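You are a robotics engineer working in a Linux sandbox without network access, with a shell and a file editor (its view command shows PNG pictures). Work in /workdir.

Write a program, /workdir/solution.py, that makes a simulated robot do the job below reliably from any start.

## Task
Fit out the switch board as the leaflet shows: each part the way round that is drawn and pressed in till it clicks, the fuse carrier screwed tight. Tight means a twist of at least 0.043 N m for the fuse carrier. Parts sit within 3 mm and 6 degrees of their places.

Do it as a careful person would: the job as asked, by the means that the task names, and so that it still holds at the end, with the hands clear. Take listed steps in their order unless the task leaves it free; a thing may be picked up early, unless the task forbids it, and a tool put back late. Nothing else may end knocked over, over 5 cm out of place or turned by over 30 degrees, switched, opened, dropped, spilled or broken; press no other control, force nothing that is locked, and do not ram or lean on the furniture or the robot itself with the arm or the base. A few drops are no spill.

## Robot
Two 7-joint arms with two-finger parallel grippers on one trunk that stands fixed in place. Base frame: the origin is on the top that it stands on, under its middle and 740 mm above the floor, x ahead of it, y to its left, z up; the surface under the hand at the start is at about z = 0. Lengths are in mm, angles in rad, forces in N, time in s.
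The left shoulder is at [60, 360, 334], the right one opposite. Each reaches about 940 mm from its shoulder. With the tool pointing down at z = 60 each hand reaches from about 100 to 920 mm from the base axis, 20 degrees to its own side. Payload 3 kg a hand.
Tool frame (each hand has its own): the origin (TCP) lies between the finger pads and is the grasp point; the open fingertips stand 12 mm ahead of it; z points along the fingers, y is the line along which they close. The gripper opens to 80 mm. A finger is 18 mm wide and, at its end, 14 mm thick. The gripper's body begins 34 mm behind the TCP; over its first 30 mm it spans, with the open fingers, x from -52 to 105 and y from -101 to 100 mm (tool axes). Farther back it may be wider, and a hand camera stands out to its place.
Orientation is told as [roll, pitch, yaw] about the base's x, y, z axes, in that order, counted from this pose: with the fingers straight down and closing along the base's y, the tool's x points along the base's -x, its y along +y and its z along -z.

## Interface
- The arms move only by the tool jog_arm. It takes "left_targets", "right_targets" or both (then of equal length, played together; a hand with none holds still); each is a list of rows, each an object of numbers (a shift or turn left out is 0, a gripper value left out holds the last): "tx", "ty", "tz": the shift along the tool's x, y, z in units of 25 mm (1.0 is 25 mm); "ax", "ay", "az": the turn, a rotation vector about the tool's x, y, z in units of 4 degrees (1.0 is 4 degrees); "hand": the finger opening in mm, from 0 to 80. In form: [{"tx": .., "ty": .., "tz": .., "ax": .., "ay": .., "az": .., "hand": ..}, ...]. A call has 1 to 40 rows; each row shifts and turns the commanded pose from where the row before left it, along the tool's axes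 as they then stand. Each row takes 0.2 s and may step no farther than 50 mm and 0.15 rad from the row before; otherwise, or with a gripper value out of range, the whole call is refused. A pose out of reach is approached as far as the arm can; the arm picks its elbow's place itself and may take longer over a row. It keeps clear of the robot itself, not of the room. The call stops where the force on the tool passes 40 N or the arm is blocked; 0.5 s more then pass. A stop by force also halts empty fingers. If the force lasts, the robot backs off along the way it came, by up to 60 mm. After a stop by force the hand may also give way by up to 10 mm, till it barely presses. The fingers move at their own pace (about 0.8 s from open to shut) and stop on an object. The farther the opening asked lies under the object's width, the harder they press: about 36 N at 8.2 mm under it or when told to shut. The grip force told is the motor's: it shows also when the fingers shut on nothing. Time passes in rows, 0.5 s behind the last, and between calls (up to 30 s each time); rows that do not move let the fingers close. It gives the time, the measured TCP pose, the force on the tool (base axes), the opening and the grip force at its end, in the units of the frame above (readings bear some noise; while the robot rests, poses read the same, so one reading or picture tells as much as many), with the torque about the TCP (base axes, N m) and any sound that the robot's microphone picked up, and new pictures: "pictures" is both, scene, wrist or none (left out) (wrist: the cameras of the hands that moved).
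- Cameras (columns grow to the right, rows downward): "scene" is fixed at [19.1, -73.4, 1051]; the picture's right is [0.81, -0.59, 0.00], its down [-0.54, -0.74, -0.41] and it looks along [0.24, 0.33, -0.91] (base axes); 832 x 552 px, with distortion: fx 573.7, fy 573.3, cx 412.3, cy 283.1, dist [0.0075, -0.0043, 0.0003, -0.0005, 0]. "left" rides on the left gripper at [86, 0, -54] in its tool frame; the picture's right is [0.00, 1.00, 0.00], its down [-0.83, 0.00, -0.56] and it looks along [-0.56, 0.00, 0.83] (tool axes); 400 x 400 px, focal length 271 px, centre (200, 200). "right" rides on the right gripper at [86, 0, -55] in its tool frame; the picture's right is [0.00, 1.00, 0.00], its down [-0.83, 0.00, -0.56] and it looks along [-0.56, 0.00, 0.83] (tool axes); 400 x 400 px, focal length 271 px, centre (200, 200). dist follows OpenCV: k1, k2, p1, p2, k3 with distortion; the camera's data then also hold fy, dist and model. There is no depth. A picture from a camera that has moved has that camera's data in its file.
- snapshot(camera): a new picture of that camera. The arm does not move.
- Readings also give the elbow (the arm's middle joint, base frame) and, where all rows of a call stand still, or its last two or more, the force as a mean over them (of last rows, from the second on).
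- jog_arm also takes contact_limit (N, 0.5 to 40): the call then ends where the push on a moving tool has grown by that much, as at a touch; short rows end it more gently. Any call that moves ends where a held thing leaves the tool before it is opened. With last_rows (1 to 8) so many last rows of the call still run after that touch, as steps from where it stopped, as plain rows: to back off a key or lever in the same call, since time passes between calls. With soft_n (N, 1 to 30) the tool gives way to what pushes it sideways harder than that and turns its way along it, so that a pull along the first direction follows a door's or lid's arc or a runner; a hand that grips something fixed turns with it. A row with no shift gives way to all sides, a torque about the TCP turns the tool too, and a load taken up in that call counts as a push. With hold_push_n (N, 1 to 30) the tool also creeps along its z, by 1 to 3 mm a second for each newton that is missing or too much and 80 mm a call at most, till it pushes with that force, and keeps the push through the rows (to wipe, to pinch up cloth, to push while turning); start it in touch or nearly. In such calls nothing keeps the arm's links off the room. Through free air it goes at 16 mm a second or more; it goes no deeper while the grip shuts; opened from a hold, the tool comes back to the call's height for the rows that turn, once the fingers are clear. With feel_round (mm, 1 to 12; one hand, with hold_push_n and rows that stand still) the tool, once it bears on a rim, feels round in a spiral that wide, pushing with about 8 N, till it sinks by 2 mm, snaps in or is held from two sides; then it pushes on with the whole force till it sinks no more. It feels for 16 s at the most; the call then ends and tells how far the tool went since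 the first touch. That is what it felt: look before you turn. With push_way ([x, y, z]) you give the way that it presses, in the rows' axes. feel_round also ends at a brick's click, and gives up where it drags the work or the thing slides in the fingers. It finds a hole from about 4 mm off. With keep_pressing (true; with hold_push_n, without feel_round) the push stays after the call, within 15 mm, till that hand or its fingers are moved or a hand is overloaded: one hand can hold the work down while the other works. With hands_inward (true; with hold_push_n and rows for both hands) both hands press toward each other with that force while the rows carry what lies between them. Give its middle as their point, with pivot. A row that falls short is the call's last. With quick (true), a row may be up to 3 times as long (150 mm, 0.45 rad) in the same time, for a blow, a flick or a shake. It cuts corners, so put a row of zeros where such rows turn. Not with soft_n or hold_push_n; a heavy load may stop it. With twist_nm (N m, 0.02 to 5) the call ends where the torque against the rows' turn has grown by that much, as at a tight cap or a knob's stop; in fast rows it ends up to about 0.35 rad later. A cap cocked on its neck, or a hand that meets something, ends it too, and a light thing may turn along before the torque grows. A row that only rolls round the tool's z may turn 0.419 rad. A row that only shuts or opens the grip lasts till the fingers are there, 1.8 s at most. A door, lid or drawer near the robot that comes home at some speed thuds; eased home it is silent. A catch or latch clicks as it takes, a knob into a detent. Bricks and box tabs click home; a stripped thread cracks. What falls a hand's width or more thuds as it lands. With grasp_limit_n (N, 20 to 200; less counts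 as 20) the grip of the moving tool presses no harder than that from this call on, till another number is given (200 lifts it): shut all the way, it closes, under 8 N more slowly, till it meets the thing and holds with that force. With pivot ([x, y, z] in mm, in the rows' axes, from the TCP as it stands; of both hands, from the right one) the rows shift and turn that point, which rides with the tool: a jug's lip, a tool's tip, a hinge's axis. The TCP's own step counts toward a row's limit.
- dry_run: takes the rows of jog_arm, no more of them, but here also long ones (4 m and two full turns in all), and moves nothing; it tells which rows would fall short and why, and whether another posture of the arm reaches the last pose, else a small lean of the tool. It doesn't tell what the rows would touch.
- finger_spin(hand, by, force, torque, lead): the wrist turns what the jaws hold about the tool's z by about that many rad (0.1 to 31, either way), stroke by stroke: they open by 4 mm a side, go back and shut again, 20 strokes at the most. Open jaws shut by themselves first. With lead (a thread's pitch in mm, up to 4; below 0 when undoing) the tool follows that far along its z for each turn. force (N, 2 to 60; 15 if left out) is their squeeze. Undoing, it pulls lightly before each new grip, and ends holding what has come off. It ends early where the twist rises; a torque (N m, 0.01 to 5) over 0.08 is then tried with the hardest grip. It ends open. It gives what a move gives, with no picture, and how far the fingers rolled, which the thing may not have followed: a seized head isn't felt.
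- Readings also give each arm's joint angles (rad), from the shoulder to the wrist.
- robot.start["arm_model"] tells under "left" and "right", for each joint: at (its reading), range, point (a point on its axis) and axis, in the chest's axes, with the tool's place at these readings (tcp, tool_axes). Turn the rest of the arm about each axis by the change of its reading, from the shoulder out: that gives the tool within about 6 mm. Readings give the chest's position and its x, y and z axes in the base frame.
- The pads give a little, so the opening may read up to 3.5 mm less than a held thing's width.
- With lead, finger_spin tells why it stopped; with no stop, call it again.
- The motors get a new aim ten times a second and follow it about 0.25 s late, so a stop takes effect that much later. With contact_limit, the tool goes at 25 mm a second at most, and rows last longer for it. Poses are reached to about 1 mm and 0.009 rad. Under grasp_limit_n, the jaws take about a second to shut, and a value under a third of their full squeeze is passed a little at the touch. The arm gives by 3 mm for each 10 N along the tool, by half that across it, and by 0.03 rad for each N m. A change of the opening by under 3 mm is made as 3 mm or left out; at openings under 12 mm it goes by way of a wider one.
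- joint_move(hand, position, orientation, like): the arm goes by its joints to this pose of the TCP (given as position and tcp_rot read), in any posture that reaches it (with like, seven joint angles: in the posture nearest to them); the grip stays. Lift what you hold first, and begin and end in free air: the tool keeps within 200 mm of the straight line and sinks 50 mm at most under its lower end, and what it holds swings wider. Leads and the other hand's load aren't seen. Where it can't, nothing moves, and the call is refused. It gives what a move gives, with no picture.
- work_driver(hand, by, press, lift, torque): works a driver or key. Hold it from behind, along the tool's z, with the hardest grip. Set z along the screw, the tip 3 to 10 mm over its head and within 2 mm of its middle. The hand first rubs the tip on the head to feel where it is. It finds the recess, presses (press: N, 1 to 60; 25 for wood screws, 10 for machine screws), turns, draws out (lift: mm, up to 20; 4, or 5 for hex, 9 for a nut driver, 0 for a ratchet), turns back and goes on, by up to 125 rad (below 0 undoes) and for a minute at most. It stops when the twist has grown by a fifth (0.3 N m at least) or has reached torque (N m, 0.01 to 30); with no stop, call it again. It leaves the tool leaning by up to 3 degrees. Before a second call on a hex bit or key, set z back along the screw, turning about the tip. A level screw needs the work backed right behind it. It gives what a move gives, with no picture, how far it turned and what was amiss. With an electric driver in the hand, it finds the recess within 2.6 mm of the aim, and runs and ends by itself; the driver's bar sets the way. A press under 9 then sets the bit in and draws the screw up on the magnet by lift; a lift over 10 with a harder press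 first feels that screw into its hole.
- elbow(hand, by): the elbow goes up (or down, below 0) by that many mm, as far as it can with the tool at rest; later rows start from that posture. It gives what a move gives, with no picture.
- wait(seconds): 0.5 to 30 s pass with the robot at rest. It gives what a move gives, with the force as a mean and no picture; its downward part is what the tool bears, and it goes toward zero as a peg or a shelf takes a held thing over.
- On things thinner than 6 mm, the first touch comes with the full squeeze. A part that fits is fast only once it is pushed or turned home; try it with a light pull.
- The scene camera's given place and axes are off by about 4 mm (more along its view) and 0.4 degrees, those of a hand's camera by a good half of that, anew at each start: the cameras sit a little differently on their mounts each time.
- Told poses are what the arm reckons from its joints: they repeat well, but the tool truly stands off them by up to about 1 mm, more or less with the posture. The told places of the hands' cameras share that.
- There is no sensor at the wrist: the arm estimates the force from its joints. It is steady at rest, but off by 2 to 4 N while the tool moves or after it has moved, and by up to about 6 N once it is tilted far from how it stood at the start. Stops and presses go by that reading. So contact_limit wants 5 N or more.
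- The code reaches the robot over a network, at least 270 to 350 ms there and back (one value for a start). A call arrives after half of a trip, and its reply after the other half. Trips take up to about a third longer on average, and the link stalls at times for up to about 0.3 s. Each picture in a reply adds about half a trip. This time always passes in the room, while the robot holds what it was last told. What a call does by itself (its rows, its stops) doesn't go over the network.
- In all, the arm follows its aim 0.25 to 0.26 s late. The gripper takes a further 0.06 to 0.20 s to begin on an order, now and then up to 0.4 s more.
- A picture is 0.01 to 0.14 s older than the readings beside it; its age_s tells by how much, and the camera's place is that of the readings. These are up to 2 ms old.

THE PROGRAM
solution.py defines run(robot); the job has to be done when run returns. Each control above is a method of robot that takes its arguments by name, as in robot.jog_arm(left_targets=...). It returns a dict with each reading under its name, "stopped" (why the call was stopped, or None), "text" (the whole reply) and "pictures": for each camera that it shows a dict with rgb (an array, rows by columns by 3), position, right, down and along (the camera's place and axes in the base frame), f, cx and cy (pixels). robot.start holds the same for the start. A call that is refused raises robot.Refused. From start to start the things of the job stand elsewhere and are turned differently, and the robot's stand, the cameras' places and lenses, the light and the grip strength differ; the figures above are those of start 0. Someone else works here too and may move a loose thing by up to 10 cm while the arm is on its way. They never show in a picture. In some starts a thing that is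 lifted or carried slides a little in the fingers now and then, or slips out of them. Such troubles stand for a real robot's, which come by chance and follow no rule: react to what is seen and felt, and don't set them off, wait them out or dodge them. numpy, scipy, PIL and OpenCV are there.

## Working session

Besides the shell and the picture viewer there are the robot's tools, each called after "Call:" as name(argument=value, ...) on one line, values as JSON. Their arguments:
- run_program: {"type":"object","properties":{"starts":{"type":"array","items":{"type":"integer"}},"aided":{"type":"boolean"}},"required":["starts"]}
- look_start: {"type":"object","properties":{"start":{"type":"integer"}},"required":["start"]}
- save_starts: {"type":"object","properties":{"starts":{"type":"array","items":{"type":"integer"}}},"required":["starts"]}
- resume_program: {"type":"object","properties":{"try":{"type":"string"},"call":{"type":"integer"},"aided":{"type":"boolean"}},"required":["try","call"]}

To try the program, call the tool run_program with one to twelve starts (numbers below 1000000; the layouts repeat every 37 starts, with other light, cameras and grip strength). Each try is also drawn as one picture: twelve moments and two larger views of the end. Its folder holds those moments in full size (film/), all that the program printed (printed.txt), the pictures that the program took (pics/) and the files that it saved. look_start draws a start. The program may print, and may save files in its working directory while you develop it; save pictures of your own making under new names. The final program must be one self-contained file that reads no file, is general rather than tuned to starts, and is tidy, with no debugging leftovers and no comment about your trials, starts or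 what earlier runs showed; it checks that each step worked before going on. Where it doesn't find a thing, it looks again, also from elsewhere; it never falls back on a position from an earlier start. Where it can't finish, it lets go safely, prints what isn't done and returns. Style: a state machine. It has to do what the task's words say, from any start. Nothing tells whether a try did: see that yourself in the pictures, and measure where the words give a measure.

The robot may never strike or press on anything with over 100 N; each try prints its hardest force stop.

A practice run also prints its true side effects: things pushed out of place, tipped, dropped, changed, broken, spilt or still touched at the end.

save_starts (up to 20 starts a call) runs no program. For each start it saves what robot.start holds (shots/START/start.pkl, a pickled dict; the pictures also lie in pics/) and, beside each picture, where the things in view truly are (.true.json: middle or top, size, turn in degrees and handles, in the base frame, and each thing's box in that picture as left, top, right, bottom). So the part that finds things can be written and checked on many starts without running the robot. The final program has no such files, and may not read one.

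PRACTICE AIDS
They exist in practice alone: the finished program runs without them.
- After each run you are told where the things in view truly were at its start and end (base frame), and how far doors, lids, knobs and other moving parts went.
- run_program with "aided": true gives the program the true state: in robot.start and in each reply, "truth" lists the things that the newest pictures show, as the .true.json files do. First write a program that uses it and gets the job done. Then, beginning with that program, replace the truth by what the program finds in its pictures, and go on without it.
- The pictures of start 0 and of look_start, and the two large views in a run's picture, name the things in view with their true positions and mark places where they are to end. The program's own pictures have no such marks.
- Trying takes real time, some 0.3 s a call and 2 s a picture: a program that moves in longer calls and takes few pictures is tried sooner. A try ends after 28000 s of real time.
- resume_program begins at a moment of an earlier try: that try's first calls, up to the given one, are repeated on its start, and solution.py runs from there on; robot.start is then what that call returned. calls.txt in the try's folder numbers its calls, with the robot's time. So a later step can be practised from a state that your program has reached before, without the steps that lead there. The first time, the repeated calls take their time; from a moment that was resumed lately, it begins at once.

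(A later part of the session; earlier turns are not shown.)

```bash
cd /workdir && wc -l src/*.py dev/*.py
```

```text
    75 src/00_head.py
   167 src/10_parts.py
   223 src/20_vision.py
   382 src/25_room.py
   145 src/30_arm.py
   340 src/35_motion.py
   304 src/40_plan.py
   331 src/50_job.py
    75 dev/base.py
    28 dev/data.py
    34 dev/det.py
     7 dev/ed.py
    80 dev/geo.py
    15 dev/geo2.py
    61 dev/geo3.py
    33 dev/h1.py
    22 dev/h2.py
    37 dev/h3.py
    50 dev/kin.py
    22 dev/lay.py
     3 dev/lib.py
    12 dev/mk.py
    17 dev/plan1.py
    43 dev/plan2.py
    34 dev/refuse.py
    11 dev/sheet.py
    18 dev/show.py
    13 dev/t1.py
    42 dev/t2.py
    19 dev/t3.py
    17 dev/t4.py
    32 dev/t5.py
    37 dev/t6.py
    22 dev/t7.py
   104 dev/trace.py
  2855 total
```

```bash
cd /workdir && cat src/00_head.py src/10_parts.py
```

```text
"""Fits out the modular switch board with two arms, as its leaflet shows.

Lengths are in mm, angles in rad, poses are 4 x 4 matrices in the base frame.
"""
import collections
import copy
import enum
import itertools

import cv2
import numpy as np
from scipy.optimize import linear_sum_assignment
from scipy.spatial import ConvexHull
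from scipy.spatial.transform import Rotation

# ----------------------------------------------------------------------------
# Geometry
# ----------------------------------------------------------------------------

X, Y, Z = np.eye(3)
DEG = np.pi / 180


def shift(x=0.0, y=0.0, z=0.0):
    pose = np.eye(4)
    pose[:3, 3] = x, y, z
    return pose


def turn(axis, angle=1.0):
    pose = np.eye(4)
    pose[:3, :3] = Rotation.from_rotvec(np.multiply(axis, angle)).as_matrix()
    return pose


def frame(x, y, z, origin=(0, 0, 0)):
    pose = np.eye(4)
    pose[:3] = np.column_stack([x, y, z, origin])
    pose[:3, :3] = Rotation.from_matrix(pose[:3, :3]).as_matrix()
    return pose


inv = np.linalg.inv


def apply(pose, points):
    return np.asarray(points, float) @ pose[:3, :3].T + pose[:3, 3]


def norm(vectors):
    return np.linalg.norm(vectors, axis=-1)


def unit(vectors):
    return vectors / np.maximum(norm(vectors), 1e-9)[..., None]


def twist(start, end):
    """Shift and rotation vector from one pose to another, in the first one's axes."""
    step = inv(start) @ end
    return np.r_[step[:3, 3], Rotation.from_matrix(step[:3, :3]).as_rotvec()]


def moved(pose, step):
    return pose @ shift(*step[:3]) @ turn(step[3:])


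def raised(pose, height):
    return shift(z=height) @ pose


def gap(a, b):
    return norm(a[:3, 3] - b[:3, 3])


# ----------------------------------------------------------------------------
# Shapes of the parts. A part's z points out of the board, its y the way of the
# plate's arrow. The origin lies in the face on which the part comes to rest.
# ----------------------------------------------------------------------------

def prism(outline, z0, z1):
    return np.array([(x, y, z) for z in (z0, z1) for x, y in outline], float)


def block(width, length, z0, z1, x=0.0, y=0.0):
    corners = itertools.product((x - width / 2, x + width / 2), (y - length / 2, y + length / 2))
    return prism(list(corners), z0, z1)


def disc(diameter, z0, z1, x=0.0, y=0.0, sides=16):
    angles = np.arange(sides) * 2 * np.pi / sides
    return prism(np.c_[x + diameter / 2 * np.cos(angles), y + diameter / 2 * np.sin(angles)], z0, z1)


class Shape:
    """A union of coloured convex solids, with points sampled along its edges."""

    def __init__(self, solids, spacing=2.0):
        self.solids = solids
        self.colours = np.array([colour for _, colour in solids] + ["table"])
        self.corners = np.vstack([points for points, _ in solids])
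        self.low, self.high = self.corners.min(0), self.corners.max(0)
        self.middle = (self.low + self.high) / 2
        hulls = [ConvexHull(points) for points, _ in solids]
        large = [(solid, hull.volume) for solid, hull in zip(solids, hulls) if hull.volume > 2500]
        self.bulk = np.array([point for (points, _), _ in large for point in points])
        self.telltales = {paint: 0.12 * volume ** (2 / 3) for (_, paint), volume in large}
        planes = [np.unique(hull.equations.round(5) + 0.0, axis=0) for hull in hulls]
        self.first = np.cumsum([0] + [len(p) for p in planes[:-1]])
        self.planes = np.vstack(planes)
        self.owner = np.repeat(np.arange(len(solids)), [len(p) for p in planes])
        self.edges = self.sample_edges(hulls, spacing)

    def sample_edges(self, hulls, spacing):
        """Rows of point, tangent and the two faces' normals; seams are left out."""
        rows = []
        for hull in hulls:
            for i, j in np.ndindex(hull.neighbors.shape):
                n1, n2 = hull.equations[[i, hull.neighbors[i, j]], :3]
                a, b = hull.points[np.delete(hull.simplices[i], j)]
                if i < hull.neighbors[i, j] and n1 @ n2 < 0.9999 and norm(b - a) > 0.3:
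                    count = max(1, int(norm(b - a) / spacing))
                    rows += [np.r_[a + (b - a) * (k + 0.5) / count, unit(b - a), n1, n2] for k in range(count)]
        rows = np.array(rows).reshape(-1, 4, 3)
        point, _, n1, n2 = rows.transpose(1, 0, 2)
        own = self.colour_at(point - 0.02 * (n1 + n2))
        beside = [self.colour_at(point + 0.02 * way) for way in (n1 - n2, n2 - n1)]
        return rows[(beside[0] != own) & (beside[1] != own)]

    def colour_at(self, points):
        depth = np.maximum.reduceat(points @ self.planes[:, :3].T + self.planes[:, 3], self.first, axis=1)
        return self.colours[np.where(depth.min(1) < 0, depth.argmin(1), -1)]

    def cast(self, eye, rays):
        """How many ray lengths from the eye each ray meets the shape, and the colour and normal there."""
        rate = rays @ self.planes[:, :3].T
        rate[abs(rate) < 1e-9] = 1e-9
        reach = -(self.planes[:, :3] @ eye + self.planes[:, 3]) / rate
        entries = np.where(rate < 0, reach, 0)
        enter = np.maximum.reduceat(entries, self.first, axis=1)
        leave = np.minimum.reduceat(np.where(rate > 0, reach, np.inf), self.first, axis=1)
        enter[enter >= leave] = np.inf
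        nearest, solid = enter.min(1), enter.argmin(1)
        face = np.where(self.owner == solid[:, None], entries, -1).argmax(1)
        return nearest, self.colours[np.where(np.isfinite(nearest), solid, -1)], self.planes[face, :3]


PITCH, ROW, SLOT = 23.4, 37.0, 40.4
FLANGE, FLANGE_LENGTH = 10.0, 46.0
BODY, BODY_LENGTH = 22.0, 40.0
PLATE_SIZE, PLATE_THICK, RIM = (184.0, 160.0), 8.0, 8.0
BOX_HEIGHT, WALL = 50.0, 12.0
DECK = BOX_HEIGHT + PLATE_THICK
PRINT = 0.1


def module(units, colour, *details):
    width = units * PITCH - 3.4
    body = np.vstack([block(width, BODY_LENGTH, 3 - BODY, 0.4), block(width - 4, BODY_LENGTH - 4, -BODY, 3 - BODY)])
    return Shape([(body, "dark"), (block(units * PITCH - 0.9, FLANGE_LENGTH - 0.6, 0.4, FLANGE), colour), *details])


def switch(colour, mark):
    wedge = np.vstack([block(18, 20, FLANGE, FLANGE + 1, y=10), [(-9, 20, FLANGE + 4), (9, 20, FLANGE + 4)]])
    return module(1, colour, (wedge, colour), (block(18, 20, FLANGE, FLANGE + 1, y=-10), colour),
                  (block(13, 7, FLANGE + 1, FLANGE + 1 + PRINT, y=-13), mark))


def dot(diameter, x, y):
    return disc(diameter, FLANGE, FLANGE + PRINT, x, y, sides=12), "dark"


def label(width, length, y, colour):
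    return block(width, length, FLANGE, FLANGE + PRINT, y=y), colour


def walls(width, length, thick, z0, z1):
    return ([block(width, thick, z0, z1, y=s * (length - thick) / 2) for s in (-1, 1)]
            + [block(thick, length - 2 * thick, z0, z1, x=s * (width - thick) / 2) for s in (-1, 1)])


def back_box():
    lower, upper = walls(*PLATE_SIZE, WALL, 6, BOX_HEIGHT - 3), walls(*PLATE_SIZE, WALL - 2, 6, BOX_HEIGHT)
    solids = [block(*PLATE_SIZE, 0, 6)] + [np.vstack(pair) for pair in zip(lower, upper)]
    return Shape([(solid, "wood") for solid in solids], spacing=5.0)


def grid_plate():
    width, length = PLATE_SIZE
    slot, rib, z0 = SLOT, 3.0, -PLATE_THICK
    side = width / 2 - 3 * PITCH + rib / 2
    border = length / 2 - ROW - slot / 2
    bars = [block(width, 2 * ROW - slot, z0, 0)]
    for s in (-1, 1):
        bars.append(block(width, border, z0, 0, y=s * (length - border) / 2))
        bars += [block(side, slot, z0, 0, x=e * (width - side) / 2, y=s * ROW) for e in (-1, 1)]
        bars += [block(rib, slot, z0, 0, x=s * k * PITCH, y=s * ROW) for k in (-2, -1, 0, 1)]
    arrow = [prism([(-9, -2), (9, -2), (0, 7)], 0, PRINT), block(6.4, 5, 0, PRINT, y=-4.5)]
    rim = walls(width - 2 * WALL - 1, length - 2 * WALL - 1, 4, z0 - RIM, z0)
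    return Shape([(bar, "grey") for bar in rim + bars] + [(part, "red") for part in arrow], spacing=4.0)


SHAPES = {
    "back box": back_box(),
    "grid plate": grid_plate(),
    "white switch": switch("white", "red"),
    "red switch": switch("red", "white"),
    "pilot lamp": module(1, "white", (block(13, 28, FLANGE, FLANGE + 2), "green")),
    "fuse holder": module(1, "dark", dot(6, 0, 0), label(14, 5, -17, "yellow")),
    "charging port": module(1, "blue", label(13, 4, 8, "dark"), label(13, 4, -8, "dark")),
    "socket": module(2, "white", dot(7.5, 0, 11), dot(5.5, -9.5, -11), dot(5.5, 9.5, -11)),
    "fan regulator": module(2, "white", (np.vstack([disc(6, FLANGE, FLANGE + 8), [(0, 0, FLANGE + 11)]]), "steel"),
                            *[dot(1.6 + 0.66 * k, 18 * np.cos((215 - 50 * k) * DEG), 18 * np.sin((215 - 50 * k) * DEG))
                              for k in range(6)]),
    "fuse carrier": Shape([(disc(5, -20, -15), "steel"), (disc(5, -4, 0), "steel"), (disc(16, 0, 15), "orange")]),
    "knob": Shape([(disc(27.6, 0, 16), "dark")]),
    "fuse stand": Shape([(block(40, 40, 0, 24), "tan"), (disc(6, 24, 24 + PRINT), "dark")]),
}


OPEN, FINGERTIP = 80.0, 12.0


def finger_solids(opening):
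    """The pads, tips and flaring shanks of both fingers, in the tool frame."""
    tip = block(19, 15, -11, FINGERTIP, y=opening / 2 + 7)
    shank = np.vstack([block(19, 6, -11, -10, y=opening / 2 + 12), block(23, 26, -34, -25, y=opening / 2 + 14)])
    return [points * (1, side, 1) for points in (tip, shank) for side in (-1, 1)]


def finger_pads():
    """The dark pads of the open fingers, without the edges of their grooved faces."""
    pads = Shape([(block(17.4, 9.5, -5.3, 9.7, y=side * (OPEN + 9.5) / 2), "dark") for side in (-1, 1)]
                 + [(block(17, 1, -6, -5.3, y=side * (OPEN / 2 + 8.6)), "white") for side in (-1, 1)], spacing=0.7)
    _, y, z = pads.edges[:, 0].T
    pads.edges = pads.edges[(abs(y) > OPEN / 2 + 3) & (z > -5.4) & ((z > -5.2) | (abs(y) < OPEN / 2 + 8.3))]
    return pads


PADS = finger_pads()
```

```bash
cd /workdir && cat src/20_vision.py
```

```text
# ----------------------------------------------------------------------------
# Pictures
# ----------------------------------------------------------------------------

# The tints that each paint passes through: lit, shaded, then in gloss or bounced light.
# A tint is three logarithms relative to the bench: brightness, red to green, blue to green.
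PAINTS = {
    "table": ((0.2, 0.01, -0.01), (-0.55, 0.03, -0.03), (-0.3, -0.07, 0.07), (0.1, -0.06, 0.06)),
    "wood": ((-0.08, 0.06, 0.0), (-1.05, 0.23, -0.3)),
    "tan": ((0.4, -0.01, -0.17), (-0.65, 0.09, -0.3)),
    "dark": ((-0.3, -0.23, 0.23), (-1.4, -0.11, 0.09), (-1.9, 0.0, 0.0), (-1.15, 0.02, -0.03)),
    "grey": ((0.5, -0.25, 0.25), (-0.6, -0.2, 0.18)),
    "steel": ((0.6, -0.2, 0.18), (-0.1, -0.19, 0.15)),
    "white": ((0.95, -0.22, 0.2), (-0.1, -0.16, 0.13), (0.3, -0.22, 0.2)),
    "red": ((0.1, 0.8, 0.17), (-0.75, 0.95, -0.05)),
    "blue": ((0.15, -0.6, 0.75), (-0.85, -0.45, 0.68)),
    "green": ((-0.2, -0.85, -0.35), (-0.95, -0.72, -0.55)),
    "orange": ((0.3, 0.39, -0.55), (-0.6, 0.47, -0.8)),
    "yellow": ((0.4, -0.07, -0.65), (-0.7, 0.0, -0.58)),
}


def tints(rgb):
    logs = np.log(rgb + 6.0)
    return np.stack([np.log(rgb.mean(-1) + 6.0), logs[..., 0] - logs[..., 1], logs[..., 2] - logs[..., 1]], -1)


def likeness(tint, paint):
    """How well tints match a paint in any light, from 0 to 1."""
    stops = np.float32(PAINTS[paint])
    vivid = norm(stops[:2, 1:].mean(0) - (-0.2, 0.18))
    spread = np.float32([0.17, *[0.05 + 0.16 * max(vivid - 0.3, 0)] * 2])
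    squares = np.inf
    for start, end in zip(stops, stops[1:]):
        offset, span = (tint - start) / spread, (end - start) / spread
        offset -= np.clip(offset @ span / (span @ span), 0, 1)[..., None] * span
        squares = np.minimum(squares, (offset ** 2).sum(-1))
    return (1 + squares / 6) ** -2.5


def sample(image, pixels):
    """An image's values at an array of (column, row) places; 0 outside."""
    return cv2.remap(image, np.float32(pixels), None, cv2.INTER_LINEAR)


def fill_hull(image, pixels, value):
    cv2.fillConvexPoly(image, cv2.convexHull(np.int32(np.clip(pixels, -2000, 2000) * 16)), value, shift=4)


class View:
    """One picture of a hand's camera."""

    def __init__(self, hand, picture):
        self.hand, self.tool, self.opening = hand, hand.pose, hand.opening
        self.told = frame(picture["right"], picture["down"], picture["along"], picture["position"])
        self.focal, self.centre = picture["f"], np.array([picture["cx"], picture["cy"]]) - 0.5
        self.image = cv2.GaussianBlur(np.float32(picture["rgb"]), (0, 0), 0.7)
        self.clear = np.ones(self.image.shape[:2], np.float32)

    @property
    def camera(self):
        return self.told @ self.hand.mount

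    @property
    def eye(self):
        return self.camera[:3, 3]

    def project(self, points):
        local = apply(inv(self.camera), points)
        return local[..., :2] / np.maximum(local[..., 2:], 1.0) * self.focal + self.centre

    def behind(self, *solids):
        """This picture without what convex solids hide."""
        mask, view = np.ones_like(self.clear), copy.copy(self)
        for points in solids:
            fill_hull(mask, self.project(points), 0)
        view.clear = self.clear * cv2.erode(mask, np.ones((5, 5)))
        return view

    def behind_fingers(self):
        return self.behind(*[apply(self.tool, points) for points in finger_solids(self.opening)])

    def shows(self, points):
        return sample(self.clear, self.project(points)[None])[0] > 0.99

    def tints_at(self, points):
        """Tints relative to the bench at a grid of points, and which of them are in sight."""
        pixels = self.project(points)
        return tints(sample(self.image, pixels)) - np.float32(self.hand.bench), sample(self.clear, pixels) > 0.99

    def shade(self, paints, upward):
        """The colours that faces of these paints should have, by how far they face upward."""
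        lit, shaded = np.array([PAINTS[paint][:2] for paint in paints]).reshape(-1, 2, 3).transpose(1, 0, 2)
        tint = shaded + (lit - shaded) * np.clip(upward, 0, 1)[:, None] + self.hand.bench
        ratios = np.exp(tint[:, [1, 1, 2]] * (1, 0, 1))
        return ratios / ratios.mean(1, keepdims=True) * np.exp(tint[:, :1])


def bench_tint(views):
    """The tint of the bench before the robot, as one camera sees it."""
    points = np.stack(np.broadcast_arrays(np.arange(140, 430, 4.0)[:, None], np.arange(-330, 360, 4.0), 0.0), -1)
    pixels = [view.project(points) for view in views]
    tint = np.vstack([tints(sample(view.image, at))[sample(view.clear, at) > 0.99] for view, at in zip(views, pixels)])
    warmth = tint[:, 1] - tint[:, 2]
    return np.median(tint[abs(warmth - np.percentile(warmth, 60)) < 0.13], 0)


def calibrate(hand, views):
    """Learns how a hand's camera sees the bench, and from the finger pads how it sits on its mount."""
    hand.bench, hand.mount = bench_tint(views), np.eye(4)
    view = copy.copy(views[0])
    view.image, view.clear = np.median([each.image for each in views], 0), np.ones_like(view.clear)
    starts = [view.tool @ shift(x, y) for x in (-5, 0, 5) for y in (-3, 3)]
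    fits = [fit(PADS, start, [view], (8, 8, 8, 1e-4, 1e-4, 1e-4), view.tool, (14, 9, 5, 3, 2, 2), "white") for start in starts]
    pose = max(fits, key=lambda result: result[1])[0]
    pose, support = fit(PADS, pose, [view], (3, 3, 3, 0.003, 0.003, 0.003), view.tool, (2, 2), "white")
    if support > 0.45:
        hand.mount = inv(view.told) @ view.tool @ inv(pose) @ view.told


def find_edges(shape, pose, view, reach, backdrop):
    """For each edge point in sight: where it is, how far off it shows (px), how clearly, and px per mm of shift."""
    eye = apply(inv(pose), view.eye)
    point, tangent, n1, n2 = shape.edges.transpose(1, 0, 2)
    rays = point - eye
    across = unit(np.cross(rays, tangent))
    chosen = view.shows(apply(pose, point)) & (abs((unit(rays) * tangent).sum(1)) < 0.95)
    chosen[chosen] = shape.cast(eye, rays[chosen])[0] > 1 - 0.15 / norm(rays[chosen])
    point, across, rays = point[chosen], across[chosen], rays[chosen]
    if not len(point):
        return np.zeros((0, 3)), np.zeros(0), np.zeros(0), np.zeros((0, 3))
    colours, outline = [], False
    for side in (-0.3, 0.3):
        depth, paints, normals = shape.cast(eye, rays + side * across)
        missed = np.isinf(depth)
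        colours.append(view.shade(np.where(missed, backdrop or "table", paints),
                                  np.where(missed, 0.75, normals @ pose[2, :3])))
        outline = outline | missed
    step = colours[1] - colours[0]
    unsure = (outline & (backdrop is None)) | (norm(step) < 15)
    useful = outline | ~unsure
    places = apply(pose, point)
    pixels = view.project(places)
    rates = np.stack([view.project(places + 0.01 * axis) - pixels for axis in (X, Y, Z)], 1) / 0.01
    along = unit(np.einsum("ni,nij->nj", tangent[chosen] @ pose[:3, :3].T, rates))
    normal = along[:, ::-1] * (-1, 1)
    normal *= np.sign(np.einsum("ni,nij,nj->n", across @ pose[:3, :3].T, rates, normal))[:, None]
    offsets = np.arange(-reach - 1, reach + 1.01, 0.5)
    line = pixels[:, None] + normal[:, None] * offsets[:, None]
    profile = sum(sample(view.image, line + k * along[:, None]) for k in (-1, 0, 1)) / 3
    slope = profile[:, 2:] - profile[:, :-2]
    slope = np.where(unsure[:, None], norm(slope), (slope * unit(step)[:, None]).sum(-1))
    before, middle, after, offsets = slope[:, :-2], slope[:, 1:-1], slope[:, 2:], offsets[2:-2]
    peaks = np.where((middle >= before) & (middle > after), np.maximum(middle, 0), 0)
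    best = np.arange(len(peaks)), (peaks * np.exp(-(offsets / reach) ** 2)).argmax(1)
    fine = 0.25 * (before - after)[best] / np.minimum((before - 2 * middle + after)[best], -1e-6)
    useful &= sample(view.clear, line).min(1) > 0.99
    found = (places, offsets[best[1]] + np.clip(fine, -0.25, 0.25), np.minimum(peaks[best] / 12, 1) ** 2,
             np.einsum("nij,nj->ni", rates, normal))
    return tuple(values[useful] for values in found)


def fit(shape, guess, views, slack, axes=np.eye(4), reaches=(6, 4, 3, 2, 2, 1.5, 1.5), backdrop="table"):
    """The pose near a guess whose edges match the pictures, and the share of edges that do.

    slack tells how far the guess may be off along and about the given axes.
    """
    pivot = axes.copy()
    pivot[:3, 3] = apply(guess, shape.middle)
    stiffness, change, pose, support = 1 / np.square(slack), np.zeros(6), guess, 0.0
    for reach in reaches:
        found = [find_edges(shape, pose, view, reach, backdrop) for view in views]
        places, offsets, clearness, rates = (np.concatenate(column) for column in zip(*found))
        if len(places) < 8:
            return guess, 0.0
        rates = rates @ pivot[:3, :3]
        jacobian = np.c_[rates, np.cross(apply(inv(pivot), places) - change[:3], rates)]
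        step = np.zeros(6)
        for scale in (reach / 2, reach / 3, reach / 4):
            weighted = jacobian.T * clearness / (1 + ((offsets - jacobian @ step) / scale) ** 2)
            step = np.linalg.solve(weighted @ jacobian + np.diag(stiffness), weighted @ offsets - stiffness * change)
        change += step
        pose = moved(pivot, change) @ inv(pivot) @ guess
        support = np.mean((abs(offsets - jacobian @ step) < 0.8) & (clearness > 0.1))
    return pose, support


def rate_guesses(guesses, views, cell, offsets=np.zeros((1, 3)), radius=40.0):
    """How well painted (shape, pose) guesses, shifted by each offset, match the pictures.

    Gives the matching area in mm^2 (less what contradicts), and the area of each guess.
    """
    middle = np.mean([apply(pose, shape.middle) for shape, pose in guesses], 0)
    paints = ["table", *sorted({paint for shape, _ in guesses for _, paint in shape.solids})]
    half = int(radius / cell)
    wide = half + int(norm(offsets).max() / cell) + 1
    scores, areas = np.zeros((len(guesses), len(offsets))), np.zeros(len(guesses))
    for view in views:
        ahead = unit(middle - view.eye)
        right = unit(np.cross(view.camera[:3, 1], ahead))
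        sight, distance = frame(right, np.cross(ahead, right), ahead, view.eye), norm(middle - view.eye)
        steps = np.arange(-wide, wide + 1) * cell
        tint, seen = view.tints_at(apply(sight, np.stack(np.broadcast_arrays(steps, steps[:, None], distance), -1)))
        likes = np.array([likeness(tint, paint) for paint in paints])
        likes /= np.maximum(likes.max(0), 0.25)
        gains = likes - likes[0] - (1 - np.maximum(likes, likes[0])) / 2
        gains[0] = 0.6 * (likes[0] - 1)
        windows = np.lib.stride_tricks.sliding_window_view(np.float32(gains * seen), (2 * half + 1,) * 2, (1, 2))
        column, row = np.round(offsets @ sight[:3, :2] / cell).astype(int).T + wide - half
        labels = np.zeros((len(guesses), 2 * half + 1, 2 * half + 1), np.uint8)
        for label, (shape, pose) in zip(labels, guesses):
            placing = inv(sight) @ pose
            height = inv(placing)[2, 3]
            for points, paint in sorted(shape.solids, key=lambda solid: -abs(solid[0][:, 2].mean() - height)):
                local = apply(placing, points)
                fill_hull(label, local[:, :2] / local[:, 2:] * distance / cell + half, paints.index(paint) + 1)
            label[(cv2.dilate(label, np.ones((2 * round(3 / cell) + 1,) * 2)) > 0) & (label == 0)] = 1
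        for k, window in enumerate(windows):
            scores += np.float32(labels == k + 1).reshape(len(labels), -1) @ window[row, column].reshape(len(row), -1).T
        areas += (labels > 1).sum((1, 2))
    return scores * cell ** 2 / len(views), areas * cell ** 2 / len(views)
```

```bash
cd /workdir && cat src/25_room.py
```

```text
# ----------------------------------------------------------------------------
# What lies on the bench
# ----------------------------------------------------------------------------

class Obstacle:
    """A box with rounded edges."""

    def __init__(self, pose, half, rounding=0.0):
        self.pose, self.half, self.rounding = pose, np.asarray(half, float), rounding

    @classmethod
    def between(cls, low, high, rounding=0.0, pose=np.eye(4)):
        return cls(pose @ shift(*np.add(low, high) / 2), np.subtract(high, low) / 2, rounding)

    def distance(self, points):
        beyond = abs((points - self.pose[:3, 3]) @ self.pose[:3, :3]) - self.half
        return norm(np.maximum(beyond, 0)) + np.minimum(beyond.max(-1), 0) - self.rounding

    def hides(self, points, eye):
        """Whether it stands between the eye and each point."""
        start, half = apply(inv(self.pose), eye), self.half + 0.8 * self.rounding
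        rays = (points - eye) @ self.pose[:3, :3] + 1e-9
        near, far = (-start - np.sign(rays) * half) / rays, (-start + np.sign(rays) * half) / rays
        return np.maximum(near.max(-1), 0) < np.minimum(far.min(-1), 1)

    def corners(self):
        return apply(self.pose, np.array(list(itertools.product((-1, 1), repeat=3))) * self.half)


def robot_body(shoulders):
    """The camera mast and the arms' feet, with the berth that the robot gives them."""
    parts = [Obstacle.between((0, 0, -50), (0, 0, 20), 52), Obstacle.between((-80, -25, 85), (70, 25, 106), 2),
             Obstacle.between((-130, -20, 100), (15, 20, 1100), 14)]
    for x, y, _ in shoulders:
        parts += [Obstacle.between((x, y, -50), (x, y, 220), 101),
                  Obstacle.between((x - 150, y - 92, -50), (x + 25, y + 92, 22), 4),
                  Obstacle.between((x - 150, y - 70, 0), (x, y + 70, 130), 14)]
    return parts


def leaflet(foot, width=420.0):
    """A sheet that leans back from the middle of its foot."""
    return Obstacle.between((0, -width / 2, -170), (330, width / 2, 0), pose=foot @ turn(Y, -54 * DEG))


class Thing:
    """One part of the job, and where it was seen last. It is sure once its face has been seen from near by."""

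    def __init__(self, kind, pose):
        self.kind, self.shape, self.pose, self.sure = kind, SHAPES[kind], pose, False

    @property
    def middle(self):
        return apply(self.pose, self.shape.middle)

    def obstacle(self):
        return Obstacle.between(self.shape.low, self.shape.high, pose=self.pose)

    def follow(self, views, least):
        """Refines its pose; tells whether the pictures show it there."""
        pose, match = fit(self.shape, self.pose, views, ON_BENCH, reaches=(8, 6, 4, 3, 2, 1.5, 1.5))
        if self.kind in SMALL_PARTS:
            match = min(match, max(quality for _, quality, _ in tell_apart(lookalikes(self.kind), pose, views).values()))
        if match > least:
            self.pose = pose
        return match > least


ON_BENCH = (6, 6, 0.3, 0.002, 0.002, 0.2)
BIG_PARTS = ["back box", "grid plate", "board"]
SMALL_PARTS = ["white switch"] * 4 + ["fan regulator", "socket", "red switch", "pilot lamp", "fuse holder",
                                      "charging port", "fuse carrier", "knob", "fuse stand"]
LOOKALIKES = [("white switch", "pilot lamp"), ("socket", "fan regulator"), ("red switch",), ("charging port",),
              ("fuse holder",), ("knob",), ("fuse carrier",), ("fuse stand",)]
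MODULE_RESTS = [np.eye(4), turn(Y, -86 * DEG), turn(X, 83 * DEG), turn(X, np.pi)]
RESTS = {"knob": [np.eye(4)], "fuse stand": [np.eye(4)], "fuse carrier": [turn(Y, -np.pi / 2), turn(X, np.pi)]}


def lookalikes(kind):
    return next((group for group in LOOKALIKES if kind in group), ())


def rested(shape, rotation, place):
    """The pose of a shape, turned so, that lies on the bench with its middle over a place."""
    x, y, _ = apply(rotation, shape.middle)
    return shift(place[0] - x, place[1] - y, -apply(rotation, shape.corners)[:, 2].min()) @ rotation


def spins(kind):
    """The turns about its own axis that change a part's marks but not its outline."""
    count = {"socket": 4, "fan regulator": 4, "white switch": 2, "red switch": 2, "fuse holder": 2}.get(kind, 1)
    return [turn(Z, 2 * np.pi * k / count) for k in range(count)]


def tell_apart(kinds, pose, views):
    """For each of some parts with one outline: (score, quality, pose) of the way round that fits best."""
    guesses = [(kind, pose @ spin) for kind in kinds for spin in spins(kind)]
    scores, areas = rate_guesses([(SHAPES[kind], pose) for kind, pose in guesses], views, 0.6)
    return {guesses[i][0]: (scores[i, 0], scores[i, 0] / areas[i], guesses[i][1]) for i in np.argsort(scores[:, 0])}


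def identify(place, views, span=15.0, groups=LOOKALIKES):
    """What may lie near a place: for each kind of part (score, quality, pose)."""
    steps = np.arange(-span - 16, span + 17, 2.0)
    patch = np.stack(np.broadcast_arrays(place[0] + steps, place[1] + steps[:, None], 12.0), -1)
    seen = [view.tints_at(patch) for view in views]
    area = {paint: 4 * max(((likeness(tint, paint) > np.maximum(likeness(tint, "table"), 0.3)) & clear).sum()
                           for tint, clear in seen) for paint in PAINTS}
    guesses = []
    for group in groups:
        shape = SHAPES[group[0]]
        if all(area[paint] > least for paint, least in shape.telltales.items()):
            for rest in RESTS.get(group[0], MODULE_RESTS):
                yaws = np.arange(0, 180 if abs(rest[2, 2]) > 0.9 else 360, 15) * DEG
                guesses += [(group, rested(shape, turn(Z, yaw) @ rest, place)) for yaw in yaws]
    if not guesses:
        return {}
    steps = np.arange(-span, span + 1, 2.0)
    offsets = np.array([(x, y, 0) for x in steps for y in steps])
    scores, areas = rate_guesses([(SHAPES[group[0]], pose) for group, pose in guesses], views, 1.8, offsets)
    best, tried, results = scores.max(1), [], {}
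    for i in np.argsort(-best):
        group, pose = guesses[i]
        if len(tried) == 4 or best[i] < 0.7 * best.max():
            break
        if best[i] < 0.25 * areas[i] or any(g == group and norm(twist(p, pose)[3:]) < 0.6 for g, p in tried):
            continue
        tried.append((group, pose))
        pose = shift(*offsets[scores[i].argmax()]) @ pose
        pose, support = fit(SHAPES[group[0]], pose, views, ON_BENCH, reaches=(4, 3, 2, 1.5))
        for kind, (score, quality, pose) in tell_apart(group, pose, views).items():
            if score * (1 + support) > results.get(kind, (0,))[0]:
                results[kind] = score * (1 + support), quality, pose
    return results


def best_of(results):
    return max(results, key=lambda kind: results[kind][0])


class Chart:
    """Pictures laid flat on a level plane over the bench."""

    CELL = 3.0
    XS, YS = np.arange(-30, 720, CELL), np.arange(-500, 960, CELL)

    def __init__(self, views, height, screens=()):
        self.points = np.stack(np.broadcast_arrays(self.XS[:, None], self.YS, height), -1)
        self.tints, self.seen = (np.array(layers) for layers in zip(*[view.tints_at(self.points) for view in views]))
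        for view, seen in zip(views, self.seen):
            behind = view.eye + (self.points - view.eye) * view.eye[2] / (view.eye[2] - height)
            for screen in screens:
                seen[seen] = ~screen.hides(behind[seen], view.eye)
        self.known = self.seen.any(0)

    def like(self, paint):
        values = np.zeros(self.seen.shape, np.float32)
        values[self.seen] = likeness(self.tints[self.seen], paint)
        return values

    def mean(self, values):
        return np.float32((values * self.seen).sum(0) / np.maximum(self.seen.sum(0), 1))

    def bare(self):
        """Where any picture shows the bench."""
        table = self.like("table")
        shares = table / np.maximum(np.maximum(table, self.like("tan")), 0.4)
        return np.max([cv2.GaussianBlur(share, (0, 0), 0.8) for share in shares], 0) > 0.6

    def search(self, values, pattern, radius, yaws):
        """The best match of a turned pattern at each cell, from -1 to 1, and its turn."""
        steps = np.arange(-int(radius / self.CELL), int(radius / self.CELL) + 1) * self.CELL
        x, y = np.meshgrid(steps, steps, indexing="ij")
        scores = []
        for yaw in yaws:
            weights = np.float32(pattern(x * np.cos(yaw) + y * np.sin(yaw), y * np.cos(yaw) - x * np.sin(yaw)))
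            weights /= 2 * np.where(weights > 0, weights[weights > 0].sum(), -weights[weights < 0].sum())
            scores.append(cv2.filter2D(np.float32(values), -1, weights, borderType=cv2.BORDER_CONSTANT))
        return np.max(scores, 0), yaws[np.argmax(scores, 0)]

    def peaks(self, scores, least, apart):
        """Cells of the best scores, best first."""
        scores = scores.copy()
        while scores.max() > least:
            cell = np.unravel_index(scores.argmax(), scores.shape)
            yield cell
            scores[norm(self.points - self.points[cell]) < apart] = least


def beyond_plate(u, v):
    return np.maximum(abs(u) - PLATE_SIZE[0] / 2, abs(v) - PLATE_SIZE[1] / 2)


def best_fit(shape, chart, values, pattern, views, height):
    """The pose of the box, the plate or the board among the likely places in a chart, or None."""
    scores, yaws = chart.search(values, pattern, 135, np.arange(0, 180, 3) * DEG)
    found = []
    for cell in itertools.islice(chart.peaks(scores, 0.1, 15), 4):
        guess = shift(*chart.points[cell][:2], height) @ turn(Z, yaws[cell])
        near = [view for view in views if view.shows(apply(guess, shape.corners)).mean() > 0.2]
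        if near:
            found += [fit(shape, guess @ turn(Z, half), near, ON_BENCH) for half in (0, np.pi)]
    pose, support = max(found, key=lambda result: result[1], default=(None, 0))
    return pose if support > 0.4 else None


def find_box(views):
    """Finds the box by the shaded walls inside its rim."""
    chart = Chart(views, BOX_HEIGHT)
    brightness, red, blue = np.moveaxis(chart.tints, -1, 0)
    shaded = (chart.seen & (brightness < -0.6) & (red - blue > 0.15)).any(0)

    def rim(u, v):
        beyond = beyond_plate(u, v)
        return 1.0 * ((beyond < -WALL) & (beyond > -WALL - 9)) - ((beyond > 3 - WALL) & (beyond < -1))

    return best_fit(SHAPES["back box"], chart, (2.0 * shaded - 1) * chart.known, rim, views, 0)


def find_plate(shape, views, height):
    """Finds the plate, loose or on the box, by its grey face at this height."""
    chart, top = Chart(views, height), DECK * (height == DECK)

    def face(u, v):
        beyond = beyond_plate(u, v)
        slots = (abs(abs(v) - ROW) < BODY_LENGTH / 2) & (abs(u) < 3 * PITCH)
        return np.where(beyond < 0, ~slots, -1.0 * (beyond < 10))

    grey = (chart.tints[..., 0] > -0.1) & (chart.tints[..., 1] - chart.tints[..., 2] < -0.28)
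    pose = best_fit(shape, chart, chart.mean(2.0 * grey - 1), face, views, height - top)
    return None if pose is None else arrow_way(raised(pose, top), views) @ shift(z=-top)


def arrow_way(pose, views):
    """The plate's pose, turned if need be so that its y runs the way of the arrow: the head is the wider end."""
    x, y = np.meshgrid(np.arange(-10, 10.1, 0.5), np.arange(-8, 8.1, 0.5))
    points = np.stack([x, y, np.full_like(x, PRINT / 2)], -1)
    arrow = 1.0 * (SHAPES["grid plate"].colour_at(points.reshape(-1, 3)) == "red").reshape(x.shape)
    vote = 0.0
    for view in views:
        tint, seen = view.tints_at(apply(pose, points))
        vote += seen.all() * (tint[..., 1] * (arrow - arrow[::-1])).sum() / gap(view.camera, pose) ** 3
    return pose if vote >= 0 else pose @ turn(Z, np.pi)


class Room:
    """What stands where, and how far the board is fitted out."""

    def __init__(self, shoulders, camera):
        self.body = robot_body(shoulders)
        self.walls = [Obstacle.between((725, -2000, 0), (2000, 2000, 2000)), Obstacle(shift(*camera), (0, 0, 0), 90),
                      Obstacle.between((-2000, -2000, 0), (2000, -610, 2000))]
        self.leaflets = [leaflet(shift(440), 3000)]
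        self.neighbour = Obstacle.between((0, -600, 0), (725, 2000, 115))
        self.edge = self.base = None
        self.things, self.clutter, self.refuted = [], [], []
        self.done = 0

    @property
    def steps(self):
        """The leaflet's steps that are still to do."""
        return STEPS[self.done:]

    def obstacles(self, ignore=()):
        return (self.body + self.walls + self.leaflets + [self.neighbour] + self.clutter
                + [thing.obstacle() for thing in self.things if thing not in ignore])

    def chart_furniture(self, views):
        """Finds the leaflets and the edge to the neighbouring bench."""
        chart = Chart(views, 0.0, self.body + [thing.obstacle() for thing in self.things])
        bare = chart.bare()
        shares = bare.sum(0) / np.maximum(chart.known.sum(0), 1)
        ends = chart.YS[(shares < 0.12) & (chart.known.sum(0) > 60) & (chart.YS > 300)]
        self.edge = edge = ends[0] if len(ends) else chart.YS[-1]
        self.neighbour = Obstacle.between((0, edge + 85, 0), (725, 2000, 115))
        self.leaflets = [leaflet(shift(430, edge + 1100), 2000)]

        def foot(u, v):
            before, beside = (u < 0) & (u > -15), (u > 0) & (u < 70) & (abs(v) < 240)
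            return np.where(abs(v) < 210, ((u > 0) & (u < 50)) - 1.0 * before, -0.7 * beside)

        chart.known[:, chart.YS > edge - 10] = False
        scores, yaws = chart.search(chart.known * (1 - 2.0 * bare), foot, 240, np.arange(-8, 8.1, 1) * DEG)
        seen = cv2.blur(np.float32(chart.known), (int(420 / chart.CELL), 3), borderType=cv2.BORDER_CONSTANT)
        scores *= (abs(chart.points[..., 0] - 500) < 110) * (chart.points[..., 1] < edge) / np.maximum(seen, 0.3) ** 0.5
        self.leaflets += [leaflet(shift(*chart.points[cell]) @ turn(Z, yaws[cell]))
                          for cell in chart.peaks(scores, 0.36, 400)]

    def screens(self):
        """What may hide a small part from a camera."""
        return self.body + self.leaflets + [thing.obstacle() for thing in self.things if thing.kind in BIG_PARTS]

    def in_sight(self, place, views, count):
        """The nearest of the pictures that show a place and its surroundings."""
        ring = place + 22 * np.array([X, -X, Y, -Y, 0.5 * Z])
        ranked = []
        for view in views:
            free = view.shows(ring) & ~np.any([screen.hides(ring, view.eye) for screen in self.screens()], 0)
            if free[-1] and free.sum() >= 3:
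                ranked.append((norm(view.eye - place) + 150 * (~free).sum(), view))
        return [view for _, view in sorted(ranked, key=lambda pair: pair[0])[:count]]

    def read_face(self, thing, view):
        """Settles a part's kind and way round by its face; a lookalike that bore that name takes the other."""
        if thing.kind in SMALL_PARTS:
            results = tell_apart(lookalikes(thing.kind), thing.pose, [view])
            kind = best_of(results)
            twins = [other for other in self.things if other.kind == kind != thing.kind and not other.sure]
            for other in twins[:1]:
                other.kind, other.shape = thing.kind, thing.shape
            thing.kind, thing.shape, thing.pose, thing.sure = kind, SHAPES[kind], results[kind][2], True

    def plausible(self, results):
        """Those findings that match well enough, lie in nothing else and were not refuted by a closer look."""
        kept = {}
        for kind, result in results.items():
            middle = Thing(kind, result[2]).middle
            if (result[1] > 0.3 and all(screen.distance(middle) + screen.rounding / 4 > 3 for screen in self.screens())
                    and all(norm(middle - place) > 12 for place in self.refuted)):
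                kept[kind] = result
        return kept

    def find_big_parts(self, views, held):
        """Follows the box and the plate, or the board that they make, and looks for them afresh where that fails."""
        for kind in ["board"] if self.done else BIG_PARTS[:2]:
            thing = next((thing for thing in self.things + held if thing.kind == kind), None)
            if thing is not None:
                near = [view for view in views if view.shows(apply(thing.pose, thing.shape.corners)).mean() > 0.4]
                if thing in held or not near or thing.follow(near, 0.55):
                    continue
            if kind == "back box":
                pose = find_box(views)
            else:
                pose = find_plate(*(thing.shape, views, DECK) if self.done else (SHAPES[kind], views, PLATE_THICK + RIM))
            if pose is not None and thing is None:
                self.things.append(Thing(kind, pose))
            elif pose is not None:
                thing.pose = min(pose, pose @ turn(Z, np.pi), key=lambda each: norm(twist(each, thing.pose)[3:]))
        self.base = next((thing for thing in self.things + held if thing.kind in ("back box", "board")), None)

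    def find_small_parts(self, views, held):
        """Drops the parts that are gone from their places and looks for all that are missing."""
        for thing in list(self.things):
            near = self.in_sight(thing.middle, views, 3) if thing.kind in SMALL_PARTS else []
            if near and not thing.follow(near, 0.2):
                self.things.remove(thing)
        known = collections.Counter(each.kind for each in self.things + held + STEPS[:self.done])
        return self.chart_parts(views, list((collections.Counter(SMALL_PARTS) - known).elements()))

    def chart_parts(self, views, kinds):
        """Adds those of the wanted small parts that the pictures show; gives the boxes round all else."""
        chart = Chart(views, 10.0, self.screens())
        x, y = chart.points[..., 0], chart.points[..., 1]
        taken = chart.known & ~chart.bare() & (y < self.edge - 5) & (x > 20) & (x < 670)
        for thing in self.things:
            taken &= thing.obstacle().distance(chart.points) > 8
        blobs = cv2.GaussianBlur(np.float32(taken), (0, 0), 2.5) - 0.6 * cv2.GaussianBlur(np.float32(taken), (0, 0), 9)
        sightings = []
        for cell in chart.peaks(blobs, 0.12, 34):
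            near = self.in_sight(chart.points[cell], views, 3)
            results = self.plausible(identify(chart.points[cell], near)) if near else {}
            if results:
                kind = best_of(results)
                sightings.append((results[kind][0], Thing(kind, results[kind][2]).middle, results))
        places, distinct = [thing.middle for thing in self.things], []
        for _, middle, results in sorted(sightings, key=lambda sighting: -sighting[0]):
            if all(norm(middle - place) > 28 for place in places):
                places.append(middle)
                distinct.append(results)
        values = np.array([[results[kind][0] * results[kind][1] ** 2 if kind in results else 0 for kind in kinds]
                           for results in distinct]).reshape(len(distinct), len(kinds))
        for i, j in zip(*linear_sum_assignment(values, maximize=True)):
            if values[i, j] > 0:
                self.things.append(Thing(kinds[j], distinct[i][kinds[j]][2]))
                taken &= self.things[-1].obstacle().distance(chart.points) > 12
                self.clutter = [box for box in self.clutter if box.distance(self.things[-1].middle) > 10]
        count, labels = cv2.connectedComponents(cv2.morphologyEx(np.uint8(taken), cv2.MORPH_OPEN, np.ones((3, 3))))
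        boxes = [cv2.minAreaRect(np.float32(chart.points[labels == label][:, :2])) for label in range(1, count)]
        return [Obstacle(shift(*middle) @ turn(Z, angle * DEG), (*np.add(size, 4) / 2, 22))
                for middle, size, angle in boxes]
```

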